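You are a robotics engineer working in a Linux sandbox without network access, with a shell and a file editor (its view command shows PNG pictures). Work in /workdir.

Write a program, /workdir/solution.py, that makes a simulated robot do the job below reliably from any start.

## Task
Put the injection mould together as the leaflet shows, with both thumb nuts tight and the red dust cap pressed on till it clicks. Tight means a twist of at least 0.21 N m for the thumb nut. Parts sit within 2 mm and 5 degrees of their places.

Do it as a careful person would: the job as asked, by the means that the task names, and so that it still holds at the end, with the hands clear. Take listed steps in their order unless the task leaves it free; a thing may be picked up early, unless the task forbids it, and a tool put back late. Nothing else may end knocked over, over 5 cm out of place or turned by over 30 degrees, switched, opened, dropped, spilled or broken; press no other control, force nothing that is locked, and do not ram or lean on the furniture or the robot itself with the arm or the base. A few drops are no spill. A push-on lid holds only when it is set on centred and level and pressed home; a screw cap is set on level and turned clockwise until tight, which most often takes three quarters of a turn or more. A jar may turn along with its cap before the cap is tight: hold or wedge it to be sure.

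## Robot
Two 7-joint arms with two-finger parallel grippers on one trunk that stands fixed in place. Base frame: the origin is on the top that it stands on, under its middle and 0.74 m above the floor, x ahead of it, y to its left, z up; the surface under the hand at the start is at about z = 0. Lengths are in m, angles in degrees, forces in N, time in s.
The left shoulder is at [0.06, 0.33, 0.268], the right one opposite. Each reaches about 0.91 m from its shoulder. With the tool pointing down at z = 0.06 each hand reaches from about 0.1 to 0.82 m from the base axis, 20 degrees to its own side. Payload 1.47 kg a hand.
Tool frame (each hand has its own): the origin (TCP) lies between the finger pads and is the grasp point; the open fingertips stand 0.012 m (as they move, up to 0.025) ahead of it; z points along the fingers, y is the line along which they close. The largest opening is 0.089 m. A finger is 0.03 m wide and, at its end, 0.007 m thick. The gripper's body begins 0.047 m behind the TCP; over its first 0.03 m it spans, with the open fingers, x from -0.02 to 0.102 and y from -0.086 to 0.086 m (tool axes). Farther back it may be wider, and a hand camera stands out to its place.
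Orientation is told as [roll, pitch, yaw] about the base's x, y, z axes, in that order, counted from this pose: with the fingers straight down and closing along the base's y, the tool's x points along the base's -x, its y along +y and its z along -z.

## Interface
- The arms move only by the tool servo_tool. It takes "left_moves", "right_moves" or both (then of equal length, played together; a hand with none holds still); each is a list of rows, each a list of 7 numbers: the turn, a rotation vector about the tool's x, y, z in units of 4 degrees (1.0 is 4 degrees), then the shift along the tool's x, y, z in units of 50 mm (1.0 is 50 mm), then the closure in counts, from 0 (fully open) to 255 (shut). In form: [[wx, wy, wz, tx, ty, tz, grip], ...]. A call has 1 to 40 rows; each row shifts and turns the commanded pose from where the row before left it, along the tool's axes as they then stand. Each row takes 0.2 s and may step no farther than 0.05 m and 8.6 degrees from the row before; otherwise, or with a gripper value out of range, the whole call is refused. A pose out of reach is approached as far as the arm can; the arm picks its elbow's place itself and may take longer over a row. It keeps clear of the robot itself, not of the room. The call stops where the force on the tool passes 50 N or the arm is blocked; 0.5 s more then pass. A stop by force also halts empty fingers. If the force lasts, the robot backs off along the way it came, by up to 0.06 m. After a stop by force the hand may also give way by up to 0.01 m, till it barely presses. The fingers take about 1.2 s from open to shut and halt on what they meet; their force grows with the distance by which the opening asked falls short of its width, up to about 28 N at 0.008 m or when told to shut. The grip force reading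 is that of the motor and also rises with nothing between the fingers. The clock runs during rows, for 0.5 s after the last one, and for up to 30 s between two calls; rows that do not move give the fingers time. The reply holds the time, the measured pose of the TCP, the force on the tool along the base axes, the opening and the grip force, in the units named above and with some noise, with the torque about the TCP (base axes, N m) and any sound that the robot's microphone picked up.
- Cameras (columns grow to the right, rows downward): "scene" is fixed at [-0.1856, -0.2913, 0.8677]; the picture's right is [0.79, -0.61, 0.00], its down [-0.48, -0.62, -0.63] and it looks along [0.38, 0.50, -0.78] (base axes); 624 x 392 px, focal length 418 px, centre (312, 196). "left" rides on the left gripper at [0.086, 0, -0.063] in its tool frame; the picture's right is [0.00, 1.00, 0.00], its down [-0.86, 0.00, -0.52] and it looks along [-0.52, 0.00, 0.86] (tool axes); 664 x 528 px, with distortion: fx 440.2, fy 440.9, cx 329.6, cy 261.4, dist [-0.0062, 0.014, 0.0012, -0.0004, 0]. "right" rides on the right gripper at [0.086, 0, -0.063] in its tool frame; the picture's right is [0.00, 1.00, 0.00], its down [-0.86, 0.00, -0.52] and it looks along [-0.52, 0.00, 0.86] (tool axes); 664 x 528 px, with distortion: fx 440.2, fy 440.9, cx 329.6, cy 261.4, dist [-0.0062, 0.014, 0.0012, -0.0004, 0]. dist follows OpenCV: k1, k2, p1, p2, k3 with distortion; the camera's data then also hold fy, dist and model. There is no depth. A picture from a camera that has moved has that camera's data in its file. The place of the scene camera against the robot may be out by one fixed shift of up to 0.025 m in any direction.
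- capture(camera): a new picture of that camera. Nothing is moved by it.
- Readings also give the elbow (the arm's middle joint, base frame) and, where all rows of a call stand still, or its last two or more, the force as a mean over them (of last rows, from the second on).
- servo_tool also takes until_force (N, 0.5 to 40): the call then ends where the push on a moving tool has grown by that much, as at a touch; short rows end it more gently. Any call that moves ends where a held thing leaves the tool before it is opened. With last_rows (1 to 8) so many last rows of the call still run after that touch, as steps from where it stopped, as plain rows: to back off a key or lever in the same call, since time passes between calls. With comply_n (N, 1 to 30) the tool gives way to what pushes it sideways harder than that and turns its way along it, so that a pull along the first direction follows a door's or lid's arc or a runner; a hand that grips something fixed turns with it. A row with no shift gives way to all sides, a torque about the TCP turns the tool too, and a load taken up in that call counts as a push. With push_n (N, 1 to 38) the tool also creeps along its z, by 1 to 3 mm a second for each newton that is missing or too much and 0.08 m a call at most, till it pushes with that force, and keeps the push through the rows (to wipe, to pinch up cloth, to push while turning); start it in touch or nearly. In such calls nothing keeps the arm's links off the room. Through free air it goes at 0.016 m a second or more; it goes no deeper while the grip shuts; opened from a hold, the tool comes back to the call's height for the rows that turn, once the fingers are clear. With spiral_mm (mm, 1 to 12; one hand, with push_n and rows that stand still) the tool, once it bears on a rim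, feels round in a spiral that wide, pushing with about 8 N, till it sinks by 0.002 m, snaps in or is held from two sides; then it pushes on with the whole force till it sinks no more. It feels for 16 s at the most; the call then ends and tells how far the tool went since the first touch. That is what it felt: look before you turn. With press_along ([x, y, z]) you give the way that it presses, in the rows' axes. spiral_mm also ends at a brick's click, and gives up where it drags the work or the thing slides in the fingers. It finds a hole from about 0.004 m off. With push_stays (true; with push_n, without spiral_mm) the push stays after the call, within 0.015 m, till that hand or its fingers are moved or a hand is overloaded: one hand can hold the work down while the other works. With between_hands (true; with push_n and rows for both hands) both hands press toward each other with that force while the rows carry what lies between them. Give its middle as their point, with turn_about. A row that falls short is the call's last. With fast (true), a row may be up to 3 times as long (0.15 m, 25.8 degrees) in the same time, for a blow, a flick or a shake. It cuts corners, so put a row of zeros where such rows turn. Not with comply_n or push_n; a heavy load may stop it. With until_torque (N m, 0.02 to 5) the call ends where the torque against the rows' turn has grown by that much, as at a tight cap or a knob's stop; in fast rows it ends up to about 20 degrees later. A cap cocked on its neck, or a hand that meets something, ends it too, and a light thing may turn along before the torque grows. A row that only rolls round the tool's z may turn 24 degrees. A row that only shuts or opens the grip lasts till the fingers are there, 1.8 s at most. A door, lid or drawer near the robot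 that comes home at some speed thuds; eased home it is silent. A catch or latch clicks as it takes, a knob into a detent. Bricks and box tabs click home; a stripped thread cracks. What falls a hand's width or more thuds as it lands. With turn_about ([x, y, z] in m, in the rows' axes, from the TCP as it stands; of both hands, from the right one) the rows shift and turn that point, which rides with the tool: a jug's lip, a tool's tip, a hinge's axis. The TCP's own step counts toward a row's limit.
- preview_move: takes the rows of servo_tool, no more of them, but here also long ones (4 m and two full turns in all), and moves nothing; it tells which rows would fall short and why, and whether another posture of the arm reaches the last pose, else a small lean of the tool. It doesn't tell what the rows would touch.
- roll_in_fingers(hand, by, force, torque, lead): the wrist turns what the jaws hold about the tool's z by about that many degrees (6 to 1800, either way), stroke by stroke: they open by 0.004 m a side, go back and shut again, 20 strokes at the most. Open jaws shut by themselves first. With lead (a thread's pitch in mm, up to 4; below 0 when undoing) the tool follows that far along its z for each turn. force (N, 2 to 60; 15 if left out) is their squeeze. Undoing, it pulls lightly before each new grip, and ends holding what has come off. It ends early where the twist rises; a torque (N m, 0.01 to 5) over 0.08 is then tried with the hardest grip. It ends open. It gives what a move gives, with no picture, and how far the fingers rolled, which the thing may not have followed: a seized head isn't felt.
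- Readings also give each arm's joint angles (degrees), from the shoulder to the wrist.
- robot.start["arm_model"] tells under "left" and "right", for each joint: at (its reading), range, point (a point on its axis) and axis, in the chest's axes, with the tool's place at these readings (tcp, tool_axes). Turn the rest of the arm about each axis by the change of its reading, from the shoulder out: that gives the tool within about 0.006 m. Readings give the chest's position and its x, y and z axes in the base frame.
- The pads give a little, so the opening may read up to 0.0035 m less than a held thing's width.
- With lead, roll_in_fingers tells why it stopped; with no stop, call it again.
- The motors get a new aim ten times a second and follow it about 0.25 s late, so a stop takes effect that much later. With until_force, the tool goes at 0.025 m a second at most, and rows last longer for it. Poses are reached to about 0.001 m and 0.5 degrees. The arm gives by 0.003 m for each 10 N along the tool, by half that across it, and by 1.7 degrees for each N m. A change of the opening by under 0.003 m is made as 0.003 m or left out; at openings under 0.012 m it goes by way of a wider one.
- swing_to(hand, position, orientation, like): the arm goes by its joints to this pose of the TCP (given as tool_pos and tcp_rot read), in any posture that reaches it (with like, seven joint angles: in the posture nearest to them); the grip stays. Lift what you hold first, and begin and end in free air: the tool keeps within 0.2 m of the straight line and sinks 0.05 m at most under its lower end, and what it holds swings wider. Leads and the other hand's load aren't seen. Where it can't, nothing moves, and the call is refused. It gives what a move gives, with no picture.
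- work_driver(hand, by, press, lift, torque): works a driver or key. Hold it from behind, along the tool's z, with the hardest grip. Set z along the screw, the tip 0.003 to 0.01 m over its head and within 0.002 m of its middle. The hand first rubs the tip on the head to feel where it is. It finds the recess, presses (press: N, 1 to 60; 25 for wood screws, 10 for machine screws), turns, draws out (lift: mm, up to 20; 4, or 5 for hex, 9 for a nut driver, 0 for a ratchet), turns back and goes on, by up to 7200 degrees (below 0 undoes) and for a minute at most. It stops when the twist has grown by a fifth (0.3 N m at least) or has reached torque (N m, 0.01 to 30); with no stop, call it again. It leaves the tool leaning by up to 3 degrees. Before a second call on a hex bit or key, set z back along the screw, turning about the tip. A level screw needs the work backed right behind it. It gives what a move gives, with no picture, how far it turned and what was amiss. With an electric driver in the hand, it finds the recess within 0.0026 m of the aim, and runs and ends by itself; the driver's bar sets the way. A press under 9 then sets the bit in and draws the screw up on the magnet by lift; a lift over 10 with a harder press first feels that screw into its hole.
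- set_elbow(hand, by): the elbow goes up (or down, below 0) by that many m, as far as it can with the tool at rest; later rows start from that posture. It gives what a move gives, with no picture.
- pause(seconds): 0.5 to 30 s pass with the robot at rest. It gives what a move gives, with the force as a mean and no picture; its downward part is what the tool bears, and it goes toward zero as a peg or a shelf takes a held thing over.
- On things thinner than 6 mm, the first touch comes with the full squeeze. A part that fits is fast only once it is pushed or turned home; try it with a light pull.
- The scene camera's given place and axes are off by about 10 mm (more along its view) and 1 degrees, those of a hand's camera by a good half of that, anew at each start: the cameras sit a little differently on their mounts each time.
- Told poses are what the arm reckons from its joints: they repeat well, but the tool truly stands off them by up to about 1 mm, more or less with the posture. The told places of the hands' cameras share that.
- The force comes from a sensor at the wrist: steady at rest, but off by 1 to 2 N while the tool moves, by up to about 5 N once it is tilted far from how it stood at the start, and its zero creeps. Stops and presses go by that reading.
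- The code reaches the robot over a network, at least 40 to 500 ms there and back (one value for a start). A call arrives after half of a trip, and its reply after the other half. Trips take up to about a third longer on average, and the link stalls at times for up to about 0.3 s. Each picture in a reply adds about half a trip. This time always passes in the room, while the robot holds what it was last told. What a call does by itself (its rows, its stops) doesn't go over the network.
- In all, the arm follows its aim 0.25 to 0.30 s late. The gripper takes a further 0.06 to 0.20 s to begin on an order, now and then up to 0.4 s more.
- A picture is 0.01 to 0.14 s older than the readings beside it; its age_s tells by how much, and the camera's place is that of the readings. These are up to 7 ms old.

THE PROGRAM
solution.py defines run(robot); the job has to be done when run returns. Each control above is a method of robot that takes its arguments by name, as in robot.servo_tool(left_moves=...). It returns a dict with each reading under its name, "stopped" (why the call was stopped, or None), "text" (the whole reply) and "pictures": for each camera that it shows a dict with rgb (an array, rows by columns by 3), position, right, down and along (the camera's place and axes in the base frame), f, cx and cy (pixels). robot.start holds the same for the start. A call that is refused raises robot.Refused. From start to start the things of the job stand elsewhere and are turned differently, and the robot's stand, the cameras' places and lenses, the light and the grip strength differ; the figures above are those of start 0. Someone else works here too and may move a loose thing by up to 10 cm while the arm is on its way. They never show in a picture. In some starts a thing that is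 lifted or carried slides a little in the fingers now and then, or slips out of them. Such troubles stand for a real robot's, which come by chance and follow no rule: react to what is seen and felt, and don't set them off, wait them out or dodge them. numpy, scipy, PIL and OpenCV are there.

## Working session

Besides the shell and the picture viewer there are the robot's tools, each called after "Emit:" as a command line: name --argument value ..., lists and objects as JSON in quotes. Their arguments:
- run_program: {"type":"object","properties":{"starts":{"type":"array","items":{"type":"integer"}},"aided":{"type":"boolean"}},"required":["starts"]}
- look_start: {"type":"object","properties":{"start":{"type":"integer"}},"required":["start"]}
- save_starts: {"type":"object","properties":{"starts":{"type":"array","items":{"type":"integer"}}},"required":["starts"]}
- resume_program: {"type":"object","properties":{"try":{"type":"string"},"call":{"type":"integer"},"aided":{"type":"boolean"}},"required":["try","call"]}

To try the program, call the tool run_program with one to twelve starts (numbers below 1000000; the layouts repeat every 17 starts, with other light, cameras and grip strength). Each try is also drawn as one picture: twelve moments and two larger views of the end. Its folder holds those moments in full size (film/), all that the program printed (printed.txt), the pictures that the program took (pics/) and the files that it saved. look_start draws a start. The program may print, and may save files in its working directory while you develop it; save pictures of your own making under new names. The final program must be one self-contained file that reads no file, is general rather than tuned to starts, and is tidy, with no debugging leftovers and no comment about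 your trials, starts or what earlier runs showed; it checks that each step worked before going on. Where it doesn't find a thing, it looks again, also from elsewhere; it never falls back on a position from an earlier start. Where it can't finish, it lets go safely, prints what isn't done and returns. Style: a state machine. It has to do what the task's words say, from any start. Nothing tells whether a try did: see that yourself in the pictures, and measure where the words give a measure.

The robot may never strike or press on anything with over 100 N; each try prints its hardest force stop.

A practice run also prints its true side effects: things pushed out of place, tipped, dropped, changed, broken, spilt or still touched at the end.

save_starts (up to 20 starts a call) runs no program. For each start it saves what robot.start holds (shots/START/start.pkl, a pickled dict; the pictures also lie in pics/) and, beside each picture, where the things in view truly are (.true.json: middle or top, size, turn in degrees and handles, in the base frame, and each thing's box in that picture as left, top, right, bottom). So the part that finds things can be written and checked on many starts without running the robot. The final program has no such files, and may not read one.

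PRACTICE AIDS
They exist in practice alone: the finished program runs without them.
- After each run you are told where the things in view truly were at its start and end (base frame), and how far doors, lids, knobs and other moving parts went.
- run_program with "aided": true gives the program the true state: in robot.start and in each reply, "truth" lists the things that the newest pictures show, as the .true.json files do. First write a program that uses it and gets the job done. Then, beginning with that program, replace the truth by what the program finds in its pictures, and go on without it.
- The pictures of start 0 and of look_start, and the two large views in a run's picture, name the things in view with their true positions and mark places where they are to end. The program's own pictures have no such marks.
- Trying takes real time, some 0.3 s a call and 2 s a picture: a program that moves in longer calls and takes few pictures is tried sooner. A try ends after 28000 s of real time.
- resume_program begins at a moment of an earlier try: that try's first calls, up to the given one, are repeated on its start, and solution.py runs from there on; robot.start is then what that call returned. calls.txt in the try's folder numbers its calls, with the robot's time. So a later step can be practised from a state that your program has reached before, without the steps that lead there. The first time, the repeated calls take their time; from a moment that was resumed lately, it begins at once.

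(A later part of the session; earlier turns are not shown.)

Emit:
run_program --starts '[0,1,4,7,8,9,10,11,13,14,15,16]' --aided true

```text
start 0: the program ran to its end; ended at 1599 s after 787 calls; force stops 0; side effects: none; picture: runs/010_start0/film.png
truly, at the start (base frame, m): guide pillar middle [0.208, 0.408, 0.021], turned 39.0 degrees; guide pillar middle [0.398, 0.354, 0.021], turned 14.0 degrees; guide pillar middle [0.363, 0.325, 0.021], turned -121.0 degrees; guide pillar middle [0.111, 0.232, 0.021], turned 127.0 degrees; core insert middle [0.471, 0.138, 0.016], turned 174.0 degrees; core pin middle [0.26, -0.097, 0.027], turned -90.0 degrees; core insert middle [0.54, 0.395, 0.016], turned 74.0 degrees; core pin middle [0.26, -0.141, 0.027], turned -90.0 degrees; cavity plate middle [0.391, 0.099, 0.01], turned -81.0 degrees; sprue bush middle [0.137, 0.021, 0.02], turned -2.0 degrees; locating ring middle [0.45, -0.172, 0.005], turned 39.0 degrees; dust cap middle [0.478, -0.004, 0.006], turned -84.0 degrees; thumb nut middle [0.108, -0.16, 0.009], turned -108.0 degrees; thumb nut middle [0.436, -0.083, 0.009], turned -143.0 degrees; mould leaflet middle [0.609, 0.12, 0.133], turned -90.0 degrees; pillar block middle [0.26, 0.405, 0.008], turned -90.0 degrees
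truly, at the end (base frame, m): guide pillar middle [0.264, 0.176, 0.033], turned -95.0 degrees; guide pillar middle [0.296, 0.176, 0.033], turned 89.0 degrees; guide pillar middle [0.296, 0.064, 0.033], turned 165.0 degrees; guide pillar middle [0.264, 0.064, 0.033], turned -68.0 degrees; core insert middle [0.28, 0.147, 0.028], turned -49.0 degrees; core pin middle [0.28, 0.147, 0.034], turned 0.0 degrees; core insert middle [0.28, 0.093, 0.028], turned -21.0 degrees; core pin middle [0.279, 0.093, 0.034], turned -180.0 degrees; cavity plate middle [0.279, 0.12, 0.04], turned -90.0 degrees; sprue bush middle [0.137, 0.021, 0.02], turned -2.0 degrees; locating ring middle [0.45, -0.172, 0.005], turned 39.0 degrees; dust cap middle [0.478, -0.004, 0.006], turned -84.0 degrees; thumb nut middle [0.107, -0.144, 0.013], turned -150.0 degrees; thumb nut middle [0.28, 0.203, 0.059], turned -86.0 degrees; scorched impeller middle [0.05, 0.835, 0.007], turned -70.0 degrees; new impeller middle [0.06, 0.755, 0.007], turned -90.0 degrees
Not done: thumb nut, sprue bush, locating ring, dust cap. setbacks 5

start 1: the program ran to its end; ended at 1145 s after 541 calls; force stops 0; side effects: none; picture: runs/010_start1/film.png
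truly, at the start (base frame, m): guide pillar middle [0.354, 0.373, 0.021], turned 11.0 degrees; guide pillar middle [0.21, 0.195, 0.021], turned -170.0 degrees; guide pillar middle [0.36, 0.435, 0.021], turned -59.0 degrees; guide pillar middle [0.361, 0.525, 0.021], turned 157.0 degrees; core insert middle [0.416, 0.338, 0.016], turned 125.0 degrees; core pin middle [0.328, -0.045, 0.027], turned -127.0 degrees; core pin middle [0.302, -0.081, 0.027], turned -127.0 degrees; cavity plate middle [0.412, 0.17, 0.01], turned -86.0 degrees; sprue bush middle [0.103, -0.011, 0.02], turned 12.0 degrees; locating ring middle [0.35, -0.2, 0.005], turned -112.0 degrees; dust cap middle [0.449, -0.096, 0.006], turned -159.0 degrees; thumb nut middle [0.164, -0.202, 0.009], turned -143.0 degrees; thumb nut middle [0.162, 0.061, 0.009], turned -89.0 degrees; pillar block middle [0.26, 0.405, 0.008], turned -90.0 degrees; mould leaflet middle [0.597, 0.202, 0.133], turned -87.0 degrees; pin block middle [0.3, -0.084, 0.008], turned -127.0 degrees
truly, at the end (base frame, m): guide pillar middle [0.264, 0.064, 0.033], turned 87.0 degrees; guide pillar middle [0.264, 0.176, 0.033], turned -65.0 degrees; guide pillar middle [0.296, 0.176, 0.033], turned -164.0 degrees; guide pillar middle [0.296, 0.064, 0.033], turned 82.0 degrees; core pin middle [0.28, 0.093, 0.034], turned 143.0 degrees; core insert middle [0.28, 0.093, 0.028], turned -69.0 degrees; core pin middle [0.28, 0.146, 0.034], turned -38.0 degrees; cavity plate middle [0.28, 0.12, 0.04], turned -90.0 degrees; locating ring middle [0.28, 0.12, 0.055], turned -82.0 degrees; dust cap middle [0.28, 0.12, 0.067], turned 20.0 degrees; thumb nut middle [0.28, 0.203, 0.059], turned -118.0 degrees; thumb nut middle [0.28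, 0.037, 0.059], turned -37.0 degrees; rejected hand fan middle [0.155, 0.888, 0.028], turned -90.0 degrees; air duct middle [0.185, 1.06, 0.013], turned -90.0 degrees
The mould is assembled. setbacks 0

start 4: the program ran to its end; ended at 1166 s after 559 calls; force stops 0; side effects: none; picture: runs/010_start4/film.png
truly, at the start (base frame, m): guide pillar middle [0.325, 0.275, 0.021], turned 4.0 degrees; guide pillar middle [0.176, 0.543, 0.021], turned -138.0 degrees; core insert middle [0.403, 0.282, 0.016], turned 8.0 degrees; core insert middle [0.444, 0.472, 0.016], turned 169.0 degrees; cavity plate middle [0.395, 0.037, 0.01], turned 67.0 degrees; sprue bush middle [0.091, -0.149, 0.02], turned -29.0 degrees; locating ring middle [0.419, -0.185, 0.005], turned -167.0 degrees; dust cap middle [0.174, 0.008, 0.006], turned -114.0 degrees; thumb nut middle [0.191, 0.136, 0.009], turned 45.0 degrees; thumb nut middle [0.347, -0.135, 0.009], turned -55.0 degrees; mould leaflet middle [0.589, 0.179, 0.133], turned -94.0 degrees; pillar block middle [0.26, 0.405, 0.008], turned -90.0 degrees; pin block middle [0.281, -0.184, 0.008], turned -85.0 degrees
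truly, at the end (base frame, m): guide pillar middle [0.296, 0.064, 0.033], turned 109.0 degrees; guide pillar middle [0.264, 0.064, 0.033], turned 24.0 degrees; guide pillar middle [0.296, 0.176, 0.033], turned -2.0 degrees; guide pillar middle [0.264, 0.176, 0.033], turned 57.0 degrees; core pin middle [0.28, 0.146, 0.034], turned 7.0 degrees; core pin middle [0.28, 0.093, 0.034], turned 6.0 degrees; cavity plate middle [0.281, 0.12, 0.04], turned -90.0 degrees; locating ring middle [0.28, 0.12, 0.055], turned -32.0 degrees; dust cap middle [0.28, 0.12, 0.067], turned -69.0 degrees; thumb nut middle [0.28, 0.037, 0.059], turned 91.0 degrees; thumb nut middle [0.28, 0.203, 0.059], turned 3.0 degrees; new impeller middle [0.06, 0.755, 0.007], turned -90.0 degrees; yellow scrap tray middle [0.27, 0.795, 0.013], turned -90.0 degrees
The mould is assembled. setbacks 1

start 7: the program ran to its end; ended at 1082 s after 496 calls; force stops 0; side effects: none; picture: runs/010_start7/film.png
truly, at the start (base frame, m): guide pillar middle [0.406, 0.316, 0.021], turned 126.0 degrees; guide pillar middle [0.406, 0.376, 0.021], turned -170.0 degrees; guide pillar middle [0.327, -0.01, 0.021], turned 131.0 degrees; core insert middle [0.429, 0.208, 0.016], turned -101.0 degrees; core pin middle [0.346, -0.123, 0.027], turned -119.0 degrees; core insert middle [0.324, 0.137, 0.016], turned -171.0 degrees; core pin middle [0.325, -0.162, 0.027], turned -119.0 degrees; cavity plate middle [0.413, 0.051, 0.01], turned -82.0 degrees; locating ring middle [0.331, -0.289, 0.005], turned -118.0 degrees; dust cap middle [0.434, -0.353, 0.006], turned -123.0 degrees; thumb nut middle [0.369, -0.448, 0.009], turned -92.0 degrees; thumb nut middle [0.233, -0.124, 0.009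], turned -143.0 degrees; mould leaflet middle [0.598, 0.098, 0.133], turned -90.0 degrees; pin block middle [0.323, -0.165, 0.008], turned -119.0 degrees; pillar block middle [0.26, 0.305, 0.008], turned -90.0 degrees
truly, at the end (base frame, m): guide pillar middle [0.264, 0.076, 0.033], turned 52.0 degrees; guide pillar middle [0.296, -0.036, 0.033], turned -65.0 degrees; guide pillar middle [0.264, -0.036, 0.033], turned 52.0 degrees; guide pillar middle [0.296, 0.076, 0.033], turned -101.0 degrees; core pin middle [0.28, 0.047, 0.034], turned 152.0 degrees; core insert middle [0.28, 0.047, 0.028], turned -141.0 degrees; core pin middle [0.28, -0.007, 0.034], turned -29.0 degrees; cavity plate middle [0.28, 0.02, 0.04], turned -90.0 degrees; sprue bush middle [0.281, 0.021, 0.05], turned -175.0 degrees; locating ring middle [0.281, 0.02, 0.055], turned -43.0 degrees; thumb nut middle [0.28, 0.103, 0.059], turned 136.0 degrees; thumb nut middle [0.28, -0.063, 0.059], turned -166.0 degrees
The mould is assembled. setbacks 0

start 8: the program ran to its end; ended at 1048 s after 515 calls; force stops 0; side effects: none; picture: runs/010_start8/film.png
truly, at the start (base frame, m): guide pillar middle [0.406, 0.307, 0.021], turned 11.0 degrees; guide pillar middle [0.214, 0.179, 0.021], turned 102.0 degrees; guide pillar middle [0.236, 0.46, 0.021], turned 20.0 degrees; guide pillar middle [0.187, 0.409, 0.021], turned 37.0 degrees; core insert middle [0.172, 0.089, 0.016], turned -109.0 degrees; core pin middle [0.258, -0.211, 0.027], turned -89.0 degrees; core insert middle [0.35, 0.379, 0.016], turned 69.0 degrees; cavity plate middle [0.343, -0.213, 0.01], turned 89.0 degrees; sprue bush middle [0.459, -0.369, 0.02], turned 116.0 degrees; locating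 ring middle [0.19, 0.024, 0.005], turned 26.0 degrees; dust cap middle [0.151, -0.263, 0.006], turned 37.0 degrees; thumb nut middle [0.377, -0.069, 0.009], turned -161.0 degrees; thumb nut middle [0.387, -0.369, 0.009], turned -157.0 degrees; mould leaflet middle [0.554, 0.054, 0.133], turned -86.0 degrees; pillar block middle [0.26, 0.305, 0.008], turned -90.0 degrees; pin block middle [0.259, -0.259, 0.008], turned -89.0 degrees
truly, at the end (base frame, m): guide pillar middle [0.296, 0.076, 0.033], turned -93.0 degrees; guide pillar middle [0.296, -0.036, 0.033], turned -18.0 degrees; guide pillar middle [0.264, 0.076, 0.033], turned -115.0 degrees; guide pillar middle [0.264, -0.036, 0.033], turned -38.0 degrees; core insert middle [0.28, -0.006, 0.028], turned -48.0 degrees; core pin middle [0.28, 0.048, 0.034], turned 166.0 degrees; core pin middle [0.28, -0.006, 0.034], turned 106.0 degrees; cavity plate middle [0.28, 0.02, 0.04], turned 90.0 degrees; locating ring middle [0.28, 0.02, 0.055], turned 56.0 degrees; dust cap middle [0.28, 0.02, 0.067], turned -69.0 degrees; thumb nut middle [0.28, -0.063, 0.059], turned 14.0 degrees; thumb nut middle [0.28, 0.103, 0.059], turned -104.0 degrees; yellow scrap tray middle [0.27, 0.695, 0.013], turned -90.0 degrees
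The mould is assembled. setbacks 0

start 9: the program ran to its end; ended at 1298 s after 585 calls; force stops 0; side effects: none; picture: runs/010_start9/film.png
truly, at the start (base frame, m): guide pillar middle [0.197, -0.014, 0.021], turned 27.0 degrees; guide pillar middle [0.32, 0.04, 0.021], turned 142.0 degrees; guide pillar middle [0.46, 0.077, 0.021], turned -130.0 degrees; guide pillar middle [0.437, -0.146, 0.021], turned -83.0 degrees; core insert middle [0.429, 0.213, 0.016], turned 22.0 degrees; core pin middle [0.211, -0.351, 0.027], turned -115.0 degrees; core insert middle [0.373, 0.027, 0.016], turned -53.0 degrees; cavity plate middle [0.158, -0.151, 0.01], turned 109.0 degrees; sprue bush middle [0.372, -0.237, 0.02], turned 31.0 degrees; locating ring middle [0.554, -0.367, 0.005], turned 69.0 degrees; dust cap middle [0.322, -0.36, 0.006], turned 60.0 degrees; thumb nut middle [0.397, -0.431, 0.009], turned 49.0 degrees; thumb nut middle [0.388, -0.496, 0.009], turned -65.0 degrees; mould leaflet middle [0.611, -0.034, 0.133], turned -90.0 degrees; pin block middle [0.191, -0.395, 0.008], turned -115.0 degrees; pillar block middle [0.26, 0.155, 0.008], turned -90.0 degrees
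truly, at the end (base frame, m): guide pillar middle [0.296, -0.074, 0.033], turned -78.0 degrees; guide pillar middle [0.264, -0.186, 0.033], turned 149.0 degrees; guide pillar middle [0.264, -0.074, 0.033], turned -25.0 degrees; guide pillar middle [0.296, -0.186, 0.033], turned -95.0 degrees; core pin middle [0.28, -0.103, 0.034], turned -69.0 degrees; core pin middle [0.28, -0.157, 0.034], turned 10.0 degrees; cavity plate middle [0.28, -0.13, 0.04], turned 90.0 degrees; thumb nut middle [0.28, -0.047, 0.059], turned 179.0 degrees
The mould is assembled. setbacks 4

start 10: the program ran to its end; ended at 1231 s after 544 calls; force stops 0; side effects: none; picture: runs/010_start10/film.png
truly, at the start (base frame, m): guide pillar middle [0.345, 0.233, 0.021], turned 90.0 degrees; guide pillar middle [0.417, 0.25, 0.021], turned 60.0 degrees; guide pillar middle [0.205, 0.349, 0.021], turned -36.0 degrees; guide pillar middle [0.156, 0.256, 0.021], turned 10.0 degrees; core insert middle [0.223, 0.158, 0.016], turned 46.0 degrees; core insert middle [0.342, 0.284, 0.016], turned 170.0 degrees; cavity plate middle [0.398, 0.004, 0.01], turned 100.0 degrees; sprue bush middle [0.197, -0.077, 0.02], turned 100.0 degrees; locating ring middle [0.175, 0.048, 0.005], turned 77.0 degrees; dust cap middle [0.268, -0.142, 0.006], turned 18.0 degrees; thumb nut middle [0.27, -0.267, 0.009], turned 86.0 degrees; thumb nut middle [0.125, -0.18, 0.009], turned 165.0 degrees; mould leaflet middle [0.59, 0.024, 0.133], turned -88.0 degrees; pillar block middle [0.26, 0.305, 0.008], turned -90.0 degrees; pin block middle [0.36, -0.197, 0.008], turned -88.0 degrees
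truly, at the end (base frame, m): guide pillar middle [0.296, -0.036, 0.033], turned 16.0 degrees; guide pillar middle [0.296, 0.076, 0.033], turned -45.0 degrees; guide pillar middle [0.264, 0.076, 0.033], turned -141.0 degrees; guide pillar middle [0.264, -0.036, 0.033], turned 159.0 degrees; core insert middle [0.28, -0.007, 0.028], turned 46.0 degrees; core pin middle [0.279, -0.007, 0.034], turned 2.0 degrees; core pin middle [0.28, 0.047, 0.034], turned 2.0 degrees; cavity plate middle [0.281, 0.02, 0.04], turned -90.0 degrees; locating ring middle [0.281, 0.02, 0.055], turned 152.0 degrees; dust cap middle [0.281, 0.02, 0.067], turned -147.0 degrees; thumb nut middle [0.28, -0.063, 0.059], turned 153.0 degrees; thumb nut middle [0.28, 0.103, 0.059], turned -140.0 degrees; yellow scrap tray middle [0.27, 0.695, 0.013], turned -90.0 degrees
The mould is assembled. setbacks 0

start 11: the program ran to its end; ended at 1155 s after 554 calls; force stops 0; side effects: none; picture: runs/010_start11/film.png
truly, at the start (base frame, m): guide pillar middle [0.414, 0.309, 0.021], turned 168.0 degrees; guide pillar middle [0.454, 0.3, 0.021], turned -64.0 degrees; guide pillar middle [0.287, 0.154, 0.021], turned 46.0 degrees; guide pillar middle [0.372, 0.137, 0.021], turned 160.0 degrees; core insert middle [0.155, 0.05, 0.016], turned -144.0 degrees; core pin middle [0.193, -0.137, 0.027], turned -96.0 degrees; core insert middle [0.295, 0.257, 0.016], turned 61.0 degrees; core pin middle [0.188, -0.181, 0.027], turned -96.0 degrees; cavity plate middle [0.349, -0.093, 0.01], turned 66.0 degrees; sprue bush middle [0.363, -0.348, 0.02], turned 88.0 degrees; locating ring middle [0.423, -0.275, 0.005], turned 110.0 degrees; dust cap middle [0.337, -0.242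, 0.006], turned -132.0 degrees; thumb nut middle [0.038, -0.208, 0.009], turned 147.0 degrees; thumb nut middle [0.358, -0.307, 0.009], turned 0.0 degrees; mould leaflet middle [0.566, -0.049, 0.133], turned -92.0 degrees; pillar block middle [0.21, 0.355, 0.008], turned -90.0 degrees
truly, at the end (base frame, m): guide pillar middle [0.246, 0.014, 0.033], turned 93.0 degrees; guide pillar middle [0.246, 0.126, 0.033], turned 87.0 degrees; guide pillar middle [0.214, 0.014, 0.033], turned -44.0 degrees; guide pillar middle [0.214, 0.126, 0.033], turned -139.0 degrees; core insert middle [0.23, 0.097, 0.028], turned 112.0 degrees; core pin middle [0.23, 0.098, 0.034], turned 103.0 degrees; core insert middle [0.23, 0.043, 0.028], turned -179.0 degrees; core pin middle [0.23, 0.043, 0.034], turned 130.0 degrees; cavity plate middle [0.229, 0.071, 0.04], turned -90.0 degrees; locating ring middle [0.229, 0.071, 0.055], turned -100.0 degrees; dust cap middle [0.23, 0.071, 0.067], turned 168.0 degrees; thumb nut middle [0.23, -0.013, 0.059], turned 155.0 degrees; thumb nut middle [0.23, 0.153, 0.059], turned -27.0 degrees
The mould is assembled. setbacks 3

start 13: the program ran to its end; ended at 1138 s after 515 calls; force stops 0; side effects: none; picture: runs/010_start13/film.png
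truly, at the start (base frame, m): guide pillar middle [0.474, 0.219, 0.021], turned 37.0 degrees; guide pillar middle [0.421, 0.269, 0.021], turned -105.0 degrees; guide pillar middle [0.4, 0.388, 0.021], turned 46.0 degrees; guide pillar middle [0.123, -0.025, 0.021], turned 113.0 degrees; core insert middle [0.481, 0.346, 0.016], turned 110.0 degrees; core insert middle [0.177, 0.047, 0.016], turned 175.0 degrees; cavity plate middle [0.394, 0.142, 0.01], turned 101.0 degrees; sprue bush middle [0.328, -0.169, 0.02], turned -177.0 degrees; locating ring middle [0.315, -0.357, 0.005], turned -36.0 degrees; dust cap middle [0.338, -0.099, 0.006], turned 108.0 degrees; thumb nut middle [0.405, -0.064, 0.009], turned -118.0 degrees; thumb nut middle [0.223, -0.328, 0.009], turned -97.0 degrees; mould leaflet middle [0.61, 0.019, 0.133], turned -92.0 degrees; pin block middle [0.195, -0.13, 0.008], turned -52.0 degrees; pillar block middle [0.26, 0.355, 0.008], turned -90.0 degrees
truly, at the end (base frame, m): guide pillar middle [0.264, 0.126, 0.033], turned -158.0 degrees; guide pillar middle [0.296, 0.014, 0.033], turned 1.0 degrees; guide pillar middle [0.296, 0.126, 0.033], turned 121.0 degrees; guide pillar middle [0.264, 0.014, 0.033], turned -157.0 degrees; core insert middle [0.28, 0.043, 0.028], turned -157.0 degrees; core pin middle [0.28, 0.097, 0.034], turned 40.0 degrees; core pin middle [0.28, 0.043, 0.034], turned -20.0 degrees; cavity plate middle [0.28, 0.07, 0.04], turned -90.0 degrees; locating ring middle [0.281, 0.07, 0.055], turned -36.0 degrees; dust cap middle [0.28, 0.07, 0.067], turned -177.0 degrees; thumb nut middle [0.28, 0.153, 0.059], turned -61.0 degrees; thumb nut middle [0.28, -0.013, 0.059], turned -58.0 degrees; yellow scrap tray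 middle [0.27, 0.745, 0.013], turned -90.0 degrees
The mould is assembled. setbacks 0

start 14: the program ran to its end; ended at 1137 s after 526 calls; force stops 1, the hardest at 50 N; side effects: none; picture: runs/010_start14/film.png
truly, at the start (base frame, m): guide pillar middle [0.298, 0.117, 0.021], turned 9.0 degrees; guide pillar middle [0.315, -0.154, 0.021], turned 176.0 degrees; guide pillar middle [0.402, -0.074, 0.021], turned 59.0 degrees; guide pillar middle [0.287, 0.2, 0.021], turned -93.0 degrees; core insert middle [0.158, -0.077, 0.016], turned -14.0 degrees; core pin middle [0.102, -0.439, 0.027], turned -120.0 degrees; core insert middle [0.287, 0.029, 0.016], turned 32.0 degrees; core pin middle [0.079, -0.477, 0.027], turned -120.0 degrees; cavity plate middle [0.35, -0.294, 0.01], turned 87.0 degrees; sprue bush middle [0.161, -0.579, 0.02], turned 78.0 degrees; locating ring middle [0.427, -0.409, 0.005], turned 42.0 degrees; dust cap middle [0.334, -0.631, 0.006], turned -72.0 degrees; thumb nut middle [0.27, -0.572, 0.009], turned 115.0 degrees; thumb nut middle [0.284, -0.504, 0.009], turned -106.0 degrees; mould leaflet middle [0.543, -0.132, 0.133], turned -91.0 degrees; pillar block middle [0.21, 0.055, 0.008], turned -90.0 degrees
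truly, at the end (base frame, m): guide pillar middle [0.246, -0.174, 0.033], turned 86.0 degrees; guide pillar middle [0.246, -0.286, 0.033], turned -123.0 degrees; guide pillar middle [0.214, -0.174, 0.033], turned -76.0 degrees; guide pillar middle [0.214, -0.286, 0.033], turned -117.0 degrees; core pin middle [0.23, -0.257, 0.034], turned -15.0 degrees; cavity plate middle [0.23, -0.23, 0.04], turned -90.0 degrees; locating ring middle [0.427, -0.409, 0.005], turned 42.0 degrees; dust cap middle [0.334, -0.631, 0.006], turned -72.0 degrees; thumb nut middle [0.23, -0.147, 0.059], turned 178.0 degrees; thumb nut middle [0.23, -0.313, 0.067], turned -46.0 degrees
Not done: thumb nut, sprue bush, locating ring, dust cap. setbacks 14

start 15: the program ran to its end; ended at 1773 s after 712 calls; force stops 0; side effects: none; picture: runs/010_start15/film.png
truly, at the start (base frame, m): guide pillar middle [0.232, -0.051, 0.021], turned -144.0 degrees; guide pillar middle [0.336, 0.053, 0.021], turned 22.0 degrees; guide pillar middle [0.426, 0.221, 0.021], turned 146.0 degrees; core insert middle [0.322, -0.017, 0.016], turned -77.0 degrees; core pin middle [0.335, -0.444, 0.027], turned -88.0 degrees; core insert middle [0.355, 0.126, 0.016], turned 30.0 degrees; core pin middle [0.336, -0.488, 0.027], turned -88.0 degrees; cavity plate middle [0.406, -0.257, 0.01], turned -117.0 degrees; sprue bush middle [0.2, -0.268, 0.02], turned -129.0 degrees; locating ring middle [0.186, -0.178, 0.005], turned -42.0 degrees; dust cap middle [0.476, -0.569, 0.006], turned -59.0 degrees; thumb nut middle [0.167, -0.554, 0.009], turned 6.0 degrees; thumb nut middle [0.285, -0.617, 0.009], turned 125.0 degrees; pin block middle [0.337, -0.492, 0.008], turned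 -88.0 degrees; pillar block middle [0.26, 0.105, 0.008], turned -90.0 degrees; mould leaflet middle [0.608, -0.206, 0.133], turned -90.0 degrees
truly, at the end (base frame, m): cavity plate middle [0.281, -0.18, 0.04], turned -90.0 degrees; locating ring middle [0.281, -0.18, 0.055], turned -110.0 degrees; dust cap middle [0.28, -0.187, 0.076], turned -121.0 degrees; thumb nut middle [0.28, -0.263, 0.059], turned 118.0 degrees; thumb nut middle [0.28, -0.097, 0.059], turned 143.0 degrees
Not done: dust cap. setbacks 13

start 16: the program ran to its end; ended at 1162 s after 474 calls; force stops 0; side effects: none; picture: runs/010_start16/film.png
truly, at the start (base frame, m): guide pillar middle [0.093, 0.233, 0.021], turned 16.0 degrees; guide pillar middle [0.304, 0.191, 0.021], turned -179.0 degrees; guide pillar middle [0.265, 0.123, 0.021], turned -146.0 degrees; guide pillar middle [0.456, 0.154, 0.021], turned 155.0 degrees; core insert middle [0.337, 0.311, 0.016], turned 97.0 degrees; core pin middle [0.284, -0.243, 0.027], turned -87.0 degrees; core insert middle [0.454, 0.224, 0.016], turned 145.0 degrees; core pin middle [0.286, -0.287, 0.027], turned -87.0 degrees; cavity plate middle [0.373, -0.008, 0.01], turned -80.0 degrees; sprue bush middle [0.434, -0.283, 0.02], turned -116.0 degrees; locating ring middle [0.176, -0.322, 0.005], turned -34.0 degrees; dust cap middle [0.471, -0.195, 0.006], turned 103.0 degrees; thumb nut middle [0.378, -0.156, 0.009], turned 41.0 degrees; thumb nut middle [0.204, -0.142, 0.009], turned -137.0 degrees; mould leaflet middle [0.609, -0.03, 0.133], turned -90.0 degrees; pin block middle [0.286, -0.291, 0.008], turned -87.0 degrees
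truly, at the end (base frame, m): guide pillar middle [0.264, -0.086, 0.033], turned -164.0 degrees; guide pillar middle [0.296, -0.086, 0.033], turned 139.0 degrees; core pin middle [0.28, -0.002, 0.034], turned 153.0 degrees; core insert middle [0.28, -0.056, 0.028], turned 129.0 degrees; core pin middle [0.28, -0.056, 0.034], turned -163.0 degrees; cavity plate middle [0.28, -0.03, 0.04], turned -90.0 degrees; sprue bush middle [0.28, -0.03, 0.05], turned 169.0 degrees; locating ring middle [0.28, -0.03, 0.055], turned 38.0 degrees; dust cap middle [0.28, -0.03, 0.067], turned 139.0 degrees; thumb nut middle [0.28, 0.053, 0.059], turned 92.0 degrees; thumb nut middle [0.28, -0.113, 0.059], turned 129.0 degrees
The mould is assembled. setbacks 0
```

```bash
cd /workdir; cut -c1-230 runs/010_start1/log.txt | head -150
```

```text
0 0s pic0 SURVEY
45 66s pic12 CALIBRATE
   [(array([279.4, 119.9]), np.float64(0.02), array([-3. ,  5.8,  3. ])), (array([279.6, 119.7]), np.float64(0.01), array([-6.7,  0.6,  6.8]))]
90 135s pic24 TAKE_STOCK
   new cavity plate[411.4 170.1  10. ]/0 pillar block[259.8 404.1   8. ]/0 pin block[299. -84.   8.]/0 dust cap[448.  -95.7   6.2]/0 core insert[160.9 571.8  16. ]/0 core insert[415.  337.4  16. ]/0 sprue bush[102.3 -10.9  20. ]/0
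== core insert [415.  337.4  16. ] tilt 0 left hd 120 lean -0 c 0.62  cpu 1
90 135s pic24 APPROACH
    | truth-est [0.9 0.1 0. ] tilt 0
95 174s pic25 GRASP
   held [-0.   0.1 44.8] open 25.2 left hd 120 lean -0 c 0.62  | truth-est [-0.1 -0.2 -0. ] tilt 0
99 181s pic26 CARRY
   gauge core insert 1 [-0.   0.  -0.1] 0.71
   held [-0.1  0.1 44.9] open 25.2 left hd -90 lean -0 c 0.85  | truth-est [ 0.2 -0.3  0.2] tilt 0
105 192s pic27 INSERT
   call 106 servo_tool {'until_force': 8.0} stopped in row 13 (left hand): the force on the tool changed by as much as  tcp [ 0.4 27.4 56.8] F [0.1, 0.3, -0.9] []
107 197s pic27 VERIFY
   gauge core insert 1 [0.2 0.1 0.4] 0.72
    | truth-est [0.6 0.1 0. ] tilt 0
== core insert [160.9 571.8  16. ] tilt 0 left hd -135 lean -0 c 0.78  cpu 0
110 199s pic28 APPROACH
    | truth-est [-0.2  0.7  0. ] tilt 0
117 209s pic29 GRASP
   held [ 0.2  0.1 45.4] open 23.7 left hd -135 lean -0 c 0.78  | truth-est [-0.3 -0.3  0. ] tilt 0
121 216s pic30 CARRY
   gauge core insert 1 [-0.1  0.   0. ] 0.61
   held [ 0.2  0.1 45.4] open 23.7 left hd -90 lean 0 c 0.76  | truth-est [ 0.2 -0.8  0.2] tilt 0
128 228s pic31 INSERT
   call 129 servo_tool {'until_force': 8.0} stopped in row 13 (left hand): the force on the tool changed by as much as  tcp [  0.5 -26.5  57.2] F [0.0, 0.3, -1.6] []
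130 233s pic31 VERIFY
   gauge core insert 1 [0.3 0.1 0. ] 0.71
    | truth-est [0.5 0.1 0. ] tilt 0
== core pin [301.6 -80.5  27. ] tilt 0 right hd 0 lean -0 c 0.59  cpu 0
133 235s pic32 APPROACH
    | truth-est [ 0.5 -0.5  0. ] tilt 0
144 254s pic33 GRASP
   held [ 0.6 -0.6 58.7] open 8.1 right hd 0 lean -0 c 0.59  | truth-est [ 0.4 -1.3 -0. ] tilt 0
148 260s pic34 CARRY
   gauge core pin 1 [0.5 0.1 0. ] 0.68
   held [ 0.7 -0.1 58.7] open 8.1 right hd 90 lean 0 c 0.86  | truth-est [ 1.2 -0.1 -0. ] tilt 0
154 269s pic35 INSERT
   call 155 servo_tool {'until_force': 8.0} stopped in row 18 (right hand): the force on the tool changed by as much as tcp [ 0.4 27.3 70.6] F [0.2, 0.0, 0.8] []
156 275s pic35 VERIFY
   gauge core pin 1 [-0.1  0.   0.6] 0.74
    | truth-est [ 0.6 -0.9  0. ] tilt 0
== core pin [327.7 -45.6  27. ] tilt 0 right hd 0 lean -0 c 0.59  cpu 0
159 277s pic36 APPROACH
    | truth-est [ 0.1 -0.6  0. ] tilt 0
164 282s pic37 GRASP
   held [-0.2 -0.7 58.7] open 8.1 right hd 0 lean -0 c 0.59  | truth-est [ 0.1 -1.3  0. ] tilt 0
168 289s pic38 CARRY
   gauge core pin 1 [-0.6 -0.  -0.1] 0.69
   held [-0.1 -0.1 58.8] open 8.1 right hd -90 lean 0 c 0.85  | truth-est [0.3 0.1 0.4] tilt 0
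174 298s pic39 INSERT
176 304s pic39 VERIFY
   gauge core pin 1 [ 0.6  0.2 -0.8] 0.73
    | truth-est [0.5 0.1 0. ] tilt 0
== guide pillar [359.6 434.   21. ] tilt 0 left hd 0 lean -0 c 0.57  cpu 1
179 306s pic40 APPROACH
    | truth-est [0.3 0.6 0. ] tilt 0
192 329s pic41 GRASP
   held [-0.2 -0.5 52. ] open 12.0 left hd 0 lean -0 c 0.57  | truth-est [ 0.6 -0.3  0. ] tilt 1
196 336s pic42 CARRY
   gauge guide pillar 1 [-0.5  0.3 -0.2] 0.66
   held [-0.3  0.  52.2] open 12.0 left hd -105 lean -0 c 0.73  | truth-est [0.2 0.3 0.2] tilt 1
202 345s pic43 INSERT
   call 203 servo_tool {'until_force': 8.0} stopped in row 13 (left hand): the force on the tool changed by as much as  tcp [16.6 55.8 64. ] F [0.3, 0.4, 0.8] []
204 350s pic43 VERIFY
   gauge guide pillar 1 [ 0.4 -0.1 -0.1] 0.67
    | truth-est [0.6 0.1 0. ] tilt 0
== guide pillar [361.2 523.6  21. ] tilt 0 left hd 0 lean -0 c 0.57  cpu 1
207 352s pic44 APPROACH
    | truth-est [-0.3  0.9  0. ] tilt 0
213 359s pic45 GRASP
   held [ 0.  -0.6 51.9] open 12.0 left hd 0 lean -0 c 0.57  | truth-est [-0.4 -0.8  0. ] tilt 0
217 366s pic46 CARRY
   gauge guide pillar 1 [-0.5 -0.2  0. ] 0.67
   held [ 0.1  0.  51.9] open 12.0 left hd -75 lean -0 c 0.73  | truth-est [-0.3 -0.3  0.1] tilt 0
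223 374s pic47 INSERT
   call 224 servo_tool {'until_force': 8.0} stopped in row 13 (left hand): the force on the tool changed by as much as  tcp [ 16.3 -55.9  63.8] F [0.1, 0.8, 0.9] []
225 379s pic47 VERIFY
   gauge guide pillar 1 [0.2 0.  0.4] 0.59
    | truth-est [0.5 0.1 0. ] tilt 0
== guide pillar [209.8 194.6  21. ] tilt 0 right hd 180 lean -0 c 0.68  cpu 1
228 382s pic48 APPROACH
    | truth-est [0.5 0.6 0. ] tilt 0
247 412s pic49 GRASP
   held [ 0.2 -0.  52. ] open 11.6 right hd 180 lean -0 c 0.68  | truth-est [ 0.6  0.5 -0. ] tilt 1
251 420s pic50 CARRY
   gauge guide pillar 1 [-0.2 -0.  -0.1] 0.71
   held [ 0.2  0.1 52.1] open 11.6 right hd -75 lean -0 c 0.89  | truth-est [0.5 0.3 0.1] tilt 1
259 434s pic51 INSERT
   call 260 servo_tool {'until_force': 8.0} stopped in row 13 (right hand): the force on the tool changed by as much as tcp [-15.8  56.5  63.9] F [0.2, -0.1, 0.3] []
261 439s pic51 VERIFY
   gauge guide pillar 1 [ 0.2  0.  -0.2] 0.54
    | truth-est [0.6 0.1 0. ] tilt 0
== guide pillar [353.4 372.3  21. ] tilt 0 left hd 0 lean -0 c 0.64  cpu 0
264 441s pic52 APPROACH
    | truth-est [0.5 0.1 0. ] tilt 0
280 466s pic53 GRASP
   held [ 0.5  0.3 52.3] open 11.6 left hd 0 lean -0 c 0.64  | truth-est [0.1 0.7 0. ] tilt 1
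284 473s pic54 CARRY
   gauge guide pillar 1 [-0.1  0.1 -0. ] 0.69
   held [ 0.5  0.2 52.3] open 11.6 left hd 75 lean -0 c 0.84  | truth-est [ 0.6 -0.   0.4] tilt 1
290 484s pic55 INSERT
   call 291 servo_tool {'until_force': 8.0} stopped in row 9 (left hand): the force on the tool changed by as much as w tcp [-15.6 -56.6  79.7] F [0.1, 0.9, -0.4] []
   call 292 servo_tool {'push_n': 10} stopped in row 9 (left hand): it sank and bears again, or is held from two  tcp [-16.8 -57.1  64.1] F [1.2, 1.6, 0.8] []
293 496s pic55 VERIFY
   gauge guide pillar 1 [ 0.2 -0.1 -1.3] 0.58
    | truth-est [0.5 0.1 0. ] tilt 0
296 498s pic56 INSPECT
== cavity plate [411.4 170.1  10. ] tilt 0 left hd 94 lean -0 c 0.35  cpu 0
304 510s pic58 APPROACH
    | truth-est [ 0.2 -0.1  0. ] tilt 0
309 517s pic59 GRASP
   held [ 0.6  0.  23.7] open 58.0 left hd 94 lean -0 c 0.35  | truth-est [ 0.1 -0.7  0. ] tilt 0
313 525s pic60 CARRY
   gauge cavity plate 1 [-0.  -0.3 -0.2] 0.70
   held [ 0.4 -0.  23.9] open 58.0 left hd 90 lean 0 c 0.27  | truth-est [0.7 0.2 0.5] tilt 0
319 531s pic61 INSERT
   call 320 servo_tool {'until_force': 8.0} stopped in row 19 (left hand): the force on the tool changed by as much as  tcp [ 0.2 -0.2 53.7] F [0.5, 0.6, -5.0] []
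321 537s pic61 VERIFY
   gauge cavity plate 1 [-0.   0.2 -0.6] 0.83
    | truth-est [0.6 0.1 0. ] tilt 0
== thumb nut [ 164.1 -202.     9. ] tilt 0 left hd 45 lean -0 c 0.42  cpu 0
324 540s pic62 APPROACH
    | truth-est [-0.1 -0.2 -0. ] tilt 0
330 548s pic63 GRASP
   held [ 0.5  0.1 30.1] open 27.6 left hd 45 lean -0 c 0.42  | truth-est [-0.3 -0.4 -0. ] tilt 0
334 556s pic64 CARRY
   gauge thumb nut 1 [ 0.1 -0.   0.1] 0.72
   held [ 0.5  0.2 30. ] open 27.6 left hd 90 lean -0 c 0.24  | truth-est [ 0.5  0.2 -0.2] tilt 0
340 563s pic65 INSERT
   call 341 servo_tool {'until_force': 8.0} stopped in row 10 (left hand): the force on the tool changed by as much as  tcp [ 0.4 82.9 87.8] F [0.6, 0.4, 0.4] []
342 567s pic65 VERIFY
   gauge thumb nut 1 [0.2 0.  7.4] 0.81
    | truth-est [0.6 0.1 0. ] tilt 0
345 569s pic66 TIGHTEN
   gauge thumb nut 1 [0.2 0.  7.4] 0.81
   call 354 roll_in_fingers {'by': 1800}  tcp [ 0.4 83.  87.7] F [0.5, 0.8, 0.4] ['fingers rolled: 1210.0', 'strokes: 7']
   gauge thumb nut 1 [ 0.2 -0.   3. ] 0.81
   call 363 roll_in_fingers {'by': 1800} the twist at the wrist rose to the torque asked for tcp [ 0.1 83.  81.3] F [0.1, 0.4, 0.4] ['fingers rolled: 986.0', 'strokes: 7']
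   gauge thumb nut 1 [ 0.2  0.  -0.5] 0.81
== thumb nut [160.9  61.2   9. ] tilt 0 right hd 15 lean -0 c 0.31  cpu 0
370 728s pic69 APPROACH
    | truth-est [ 1.1 -0.2 -0. ] tilt 0
383 750s pic70 GRASP
   held [ 0.6 -0.2 29.5] open 27.2 right hd 15 lean -0 c 0.31  | truth-est [ 0.9 -0.5 -0. ] tilt 0
387 758s pic71 CARRY
   gauge thumb nut 1 [ 0. -0.  0.] 0.66
   held [ 0.6 -0.2 29.5] open 27.2 right hd 90 lean -0 c 0.18  | truth-est [ 0.5  0.3 -0.1] tilt 0
```

```bash
cd /workdir && for s in 0 14 15; do echo "######## $s"; n=$(grep -n "== thumb nut" runs/010_start$s/log.txt | sed -n 2p | cut -d: -f1); [ $s = 15 ] && n=$(grep -n "== dust cap" runs/010_start$s/log.txt | head -1 | cut -d: -f1); tail -n +$n runs/010_start$s/log.txt | cut -c1-220 | head -62; done
```

```text
######## 0
== thumb nut [ 107.6 -159.5    9. ] tilt 0 left hd 165 lean -0 c 0.31  cpu 0
394 842s pic70 APPROACH
    | truth-est [-0.2 -1.  -0. ] tilt 0
400 849s pic71 GRASP
   held [ 0.4  0.2 29.8] open 28.0 left hd 165 lean -0 c 0.31  | truth-est [-0.2 -0.3 -0. ] tilt 0
404 858s pic72 CARRY
   call 405 servo_tool {} stopped in row 5 (left hand): the held thing left the tool; the commanded p tcp [-171.8 -279.4  125.4] F [1.1, 0.1, -0.9] []
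carry: stopped in row 5 (left hand): the held thing left the tool; the commanded pose is now the measured one
405 861s pic72 RECOVER
recover: the thumb nut is not in the fingers
407 864s pic72 RECOVER
409 866s pic72 SEARCH
   new thumb nut[ 107.5 -142.9    9. ]/0 gone [] missing [] cpu 3
== thumb nut [ 107.5 -142.9    9. ] tilt 0 left hd 30 lean -0 c 0.31  cpu 0
427 900s pic75 APPROACH
    | truth-est [-2.  -3.7  2. ] tilt 52
438 925s pic76 GRASP
grasp: the thumb nut is not in the fingers
443 936s pic77 RECOVER
445 939s pic77 SEARCH
   new thumb nut[ 106.4 -140.5    9. ]/0 gone [] missing [] cpu 3
== thumb nut [ 106.4 -140.5    9. ] tilt 0 left hd 30 lean -0 c 0.31  cpu 0
460 968s pic80 APPROACH
approach: the thumb nut is no longer where it was
470 991s pic81 RECOVER
471 993s pic81 SEARCH
   new  gone [] missing ['thumb nut'] cpu 4
490 1029s pic84 SEARCH
   gauge thumb nut 4 [-0.1  0.1 -1.6] 0.08
   new  gone [] missing ['thumb nut'] cpu 10
532 1099s pic96 SEARCH
   gauge thumb nut 4 [-0.2 -0.4 -1.8] 0.09
   new  gone [] missing ['thumb nut'] cpu 12
578 1189s pic108 SEARCH
   gauge thumb nut 4 [-0.2  0.2 -1.6] 0.06
   new  gone [] missing ['thumb nut'] cpu 9
619 1266s pic120 SEARCH
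   gauge thumb nut 4 [-0.2 -0.6  5.6] 0.10
   new thumb nut[ 112.8 -142.5    9. ]/0 gone [] missing [] cpu 10
== thumb nut [ 112.8 -142.5    9. ] tilt 0 left hd 0 lean -0 c 0.31  cpu 0
662 1347s pic132 APPROACH
approach: the thumb nut is no longer where it was
676 1384s pic133 RECOVER
677 1386s pic133 SEARCH
   new  gone [] missing ['thumb nut'] cpu 3
694 1418s pic136 SEARCH
   gauge thumb nut 4 [-0.1 -0.  -1.8] 0.08
   new  gone [] missing ['thumb nut'] cpu 10
736 1487s pic148 SEARCH
   gauge thumb nut 4 [-0.2 -0.7  4.3] 0.11
   new  gone [] missing ['thumb nut'] cpu 11
No thumb nut is to be found.
783 1579s pic160 FINISH
Not done: thumb nut, sprue bush, locating ring, dust cap.
######## 14
== thumb nut [ 284.3 -503.7    9. ] tilt 0 right hd -60 lean 12 c 1.30  cpu 1
485 1073s pic78 APPROACH
    | truth-est [ 0.3 -0.1 -0. ] tilt 0
498 1094s pic79 GRASP
   held [11.2 -0.1 31. ] open 27.9 right hd -60 lean 12 c 1.30  | truth-est [-0.7  0.2  0. ] tilt 0
502 1102s pic80 CARRY
   gauge thumb nut 1 [-0.  -0.1  0.1] 0.70
   held [11.1  0.  30.9] open 27.9 right hd 0 lean 12 c 1.02  | truth-est [ 0.   0.  -0.4] tilt 1
508 1110s pic81 INSERT
   call 509 servo_tool {'until_force': 8.0} stopped in row 10 (right hand): the force on the tool changed by as much as tcp [ -4.3 -83.3  90.4] F [0.3, 0.0, 0.5] ['stops so far: 1, the hardest at 50 N']
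510 1115s pic81 VERIFY
   gauge thumb nut 1 [ 0.1 -0.1  7.5] 0.85
    | truth-est [-0.1  0.1  0. ] tilt 0
513 1117s pic82 TIGHTEN
tighten: no hand reaches the thumb nut
513 1117s pic82 RECOVER
515 1120s pic82 TIGHTEN
tighten: no hand reaches the thumb nut
515 1120s pic82 RECOVER
516 1122s pic82 TIGHTEN
tighten: no hand reaches the thumb nut
516 1122s pic82 RECOVER
517 1123s pic82 TIGHTEN
tighten: no hand reaches the thumb nut
517 1123s pic82 RECOVER
518 1124s pic82 TIGHTEN
tighten: no hand reaches the thumb nut
518 1124s pic82 RECOVER
519 1126s pic82 TIGHTEN
tighten: no hand reaches the thumb nut
519 1126s pic82 RECOVER
520 1127s pic82 TIGHTEN
tighten: no hand reaches the thumb nut
520 1127s pic82 RECOVER
521 1128s pic82 TIGHTEN
tighten: no hand reaches the thumb nut
521 1128s pic82 RECOVER
522 1130s pic82 TIGHTEN
tighten: no hand reaches the thumb nut
522 1130s pic82 RECOVER
523 1131s pic82 TIGHTEN
tighten: no hand reaches the thumb nut
523 1131s pic82 RECOVER
524 1132s pic82 TIGHTEN
tighten: no hand reaches the thumb nut
524 1132s pic82 FINISH
Not done: thumb nut, sprue bush, locating ring, dust cap.
######## 15
== dust cap [ 476.9 -569.     6.2] tilt 0 right hd 45 lean -0 c 0.34  cpu 0
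541 1244s pic92 APPROACH
    | truth-est [-0.4  0.7 -0.3] tilt 0
556 1270s pic93 GRASP
   held [-0.2  0.2 27. ] open 27.8 right hd 45 lean -0 c 0.34  | truth-est [ 0.5  0.6 -0.2] tilt 0
560 1279s pic94 CARRY
   HEARD 562 swing_to thud
   call 562 swing_to {} stopped (right hand): the held thing left the tool; the commanded pose is n tcp [123.3 -93.8 154.4] F [0.4, -0.4, -1.1] ['heard: thud']
carry: stopped (right hand): the held thing left the tool; the commanded pose is now the measured one
562 1283s pic94 RECOVER
recover: the dust cap is not in the fingers
564 1286s pic94 RECOVER
565 1288s pic94 SEARCH
   gauge dust cap 4 [-0.5 -0.1 -1.5] 0.45
   new dust cap[ 439.8 -280.1    6.2]/0 gone [] missing [] cpu 2
== dust cap [ 439.8 -280.1    6.2] tilt 0 right hd 105 lean -0 c 0.35  cpu 0
578 1308s pic98 APPROACH
    | truth-est [-0.8  1.  -0.3] tilt 180
583 1317s pic99 GRASP
   held [-1.1  0.3 26.8] open 28.1 right hd 105 lean -0 c 0.35  | truth-est [-1.1  1.4 -0.2] tilt 180
587 1325s pic100 CARRY
   gauge dust cap 1 [ 0.3 -0.  -0.1] 0.80
   held [-1.   0.1 26.9] open 28.1 right hd -75 lean -0 c 0.27  | truth-est [ 0.5 -1.6  0.4] tilt 180
593 1336s pic101 INSERT
   call 594 servo_tool {'until_force': 8.0} stopped in row 9 (right hand): the force on the tool changed by as much as  tcp [ 1.5 -1.  96.6] F [0.2, -0.6, 1.6] []
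   call 595 servo_tool {'push_n': 10}  tcp [ 0.7 -3.  96.1] F [1.9, -1.1, 7.7] []
   call 596 servo_tool {'push_n': 10}  tcp [ 0.5 -5.8 96.2] F [2.0, -0.7, 7.5] []
insert: the dust cap does not go in
596 1373s pic101 RECOVER
597 1374s pic101 CARRY
   gauge dust cap 1 [0.  0.1 0.3] 0.79
   held [-1.   0.2 26.6] open 28.1 right hd 135 lean 0 c 0.29  | truth-est [-1.8  0.4  0.4] tilt 180
603 1384s pic102 INSERT
   call 604 servo_tool {'until_force': 8.0} stopped in row 9 (right hand): the force on the tool changed by as much as  tcp [ 0.2  0.5 96.5] F [0.3, -0.7, 1.3] []
   call 605 servo_tool {'push_n': 10}  tcp [-0.2 -1.7 96.2] F [2.2, -0.5, 7.7] []
   call 606 servo_tool {'push_n': 10}  tcp [-0.7 -4.8 96. ] F [2.3, -0.6, 7.6] []
insert: the dust cap does not go in
606 1422s pic102 RECOVER
607 1423s pic102 CARRY
   gauge dust cap 1 [ 0.2 -0.   0.1] 0.80
   held [-0.9  0.  26.6] open 28.1 right hd -90 lean 0 c 0.23  | truth-est [-0.6 -0.8  0.3] tilt 180
613 1436s pic103 SET_DOWN
   call 614 servo_tool {'until_force': 3.0} stopped in row 10 (right hand): the force on the tool changed by as much as tcp [ 90.1 179.7  26.7] F [0.4, -0.3, 0.8] []
615 1441s pic103 RECOVER
== dust cap [370.8   0.4   6.3] tilt 0 left hd -105 lean -0 c 0.36  cpu 1
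617 1444s pic103 APPROACH
    | truth-est [ 0.1 -0.3 -0.3] tilt 180
629 1465s pic104 GRASP
   held [-0.4 -0.1 26.6] open 27.4 left hd -105 lean 0 c 0.36  | truth-est [-0.7 -0.4 -0.3] tilt 180
633 1475s pic105 CARRY
   gauge dust cap 1 [ 0.1  0.  -0.6] 0.75
   held [-0.3 -0.  27.1] open 26.6 left hd 90 lean 0 c 0.31  | truth-est [0.1 1.3 0.1] tilt 180
639 1486s pic106 INSERT
   call 640 servo_tool {'until_force': 8.0} stopped in row 9 (left hand): the force on the tool changed by as much as w tcp [ 0.8 -1.  97.3] F [0.0, -0.3, 1.4] []
   call 641 servo_tool {'push_n': 10}  tcp [ 1.8  1.9 96.7] F [-2.9, -0.7, 8.8] []
   call 642 servo_tool {'push_n': 10}  tcp [ 6.1  2.6 96.9] F [-1.2, 1.6, 7.8] []
insert: the dust cap does not go in
642 1523s pic106 RECOVER
643 1524s pic106 CARRY
   gauge dust cap 1 [-0.  -0.   0.1] 0.77
   held [-0.3  0.  27. ] open 26.6 left hd -90 lean 0 c 0.23  | truth-est [ 0.   0.1 -0.5] tilt 180
649 1534s pic107 INSERT
```

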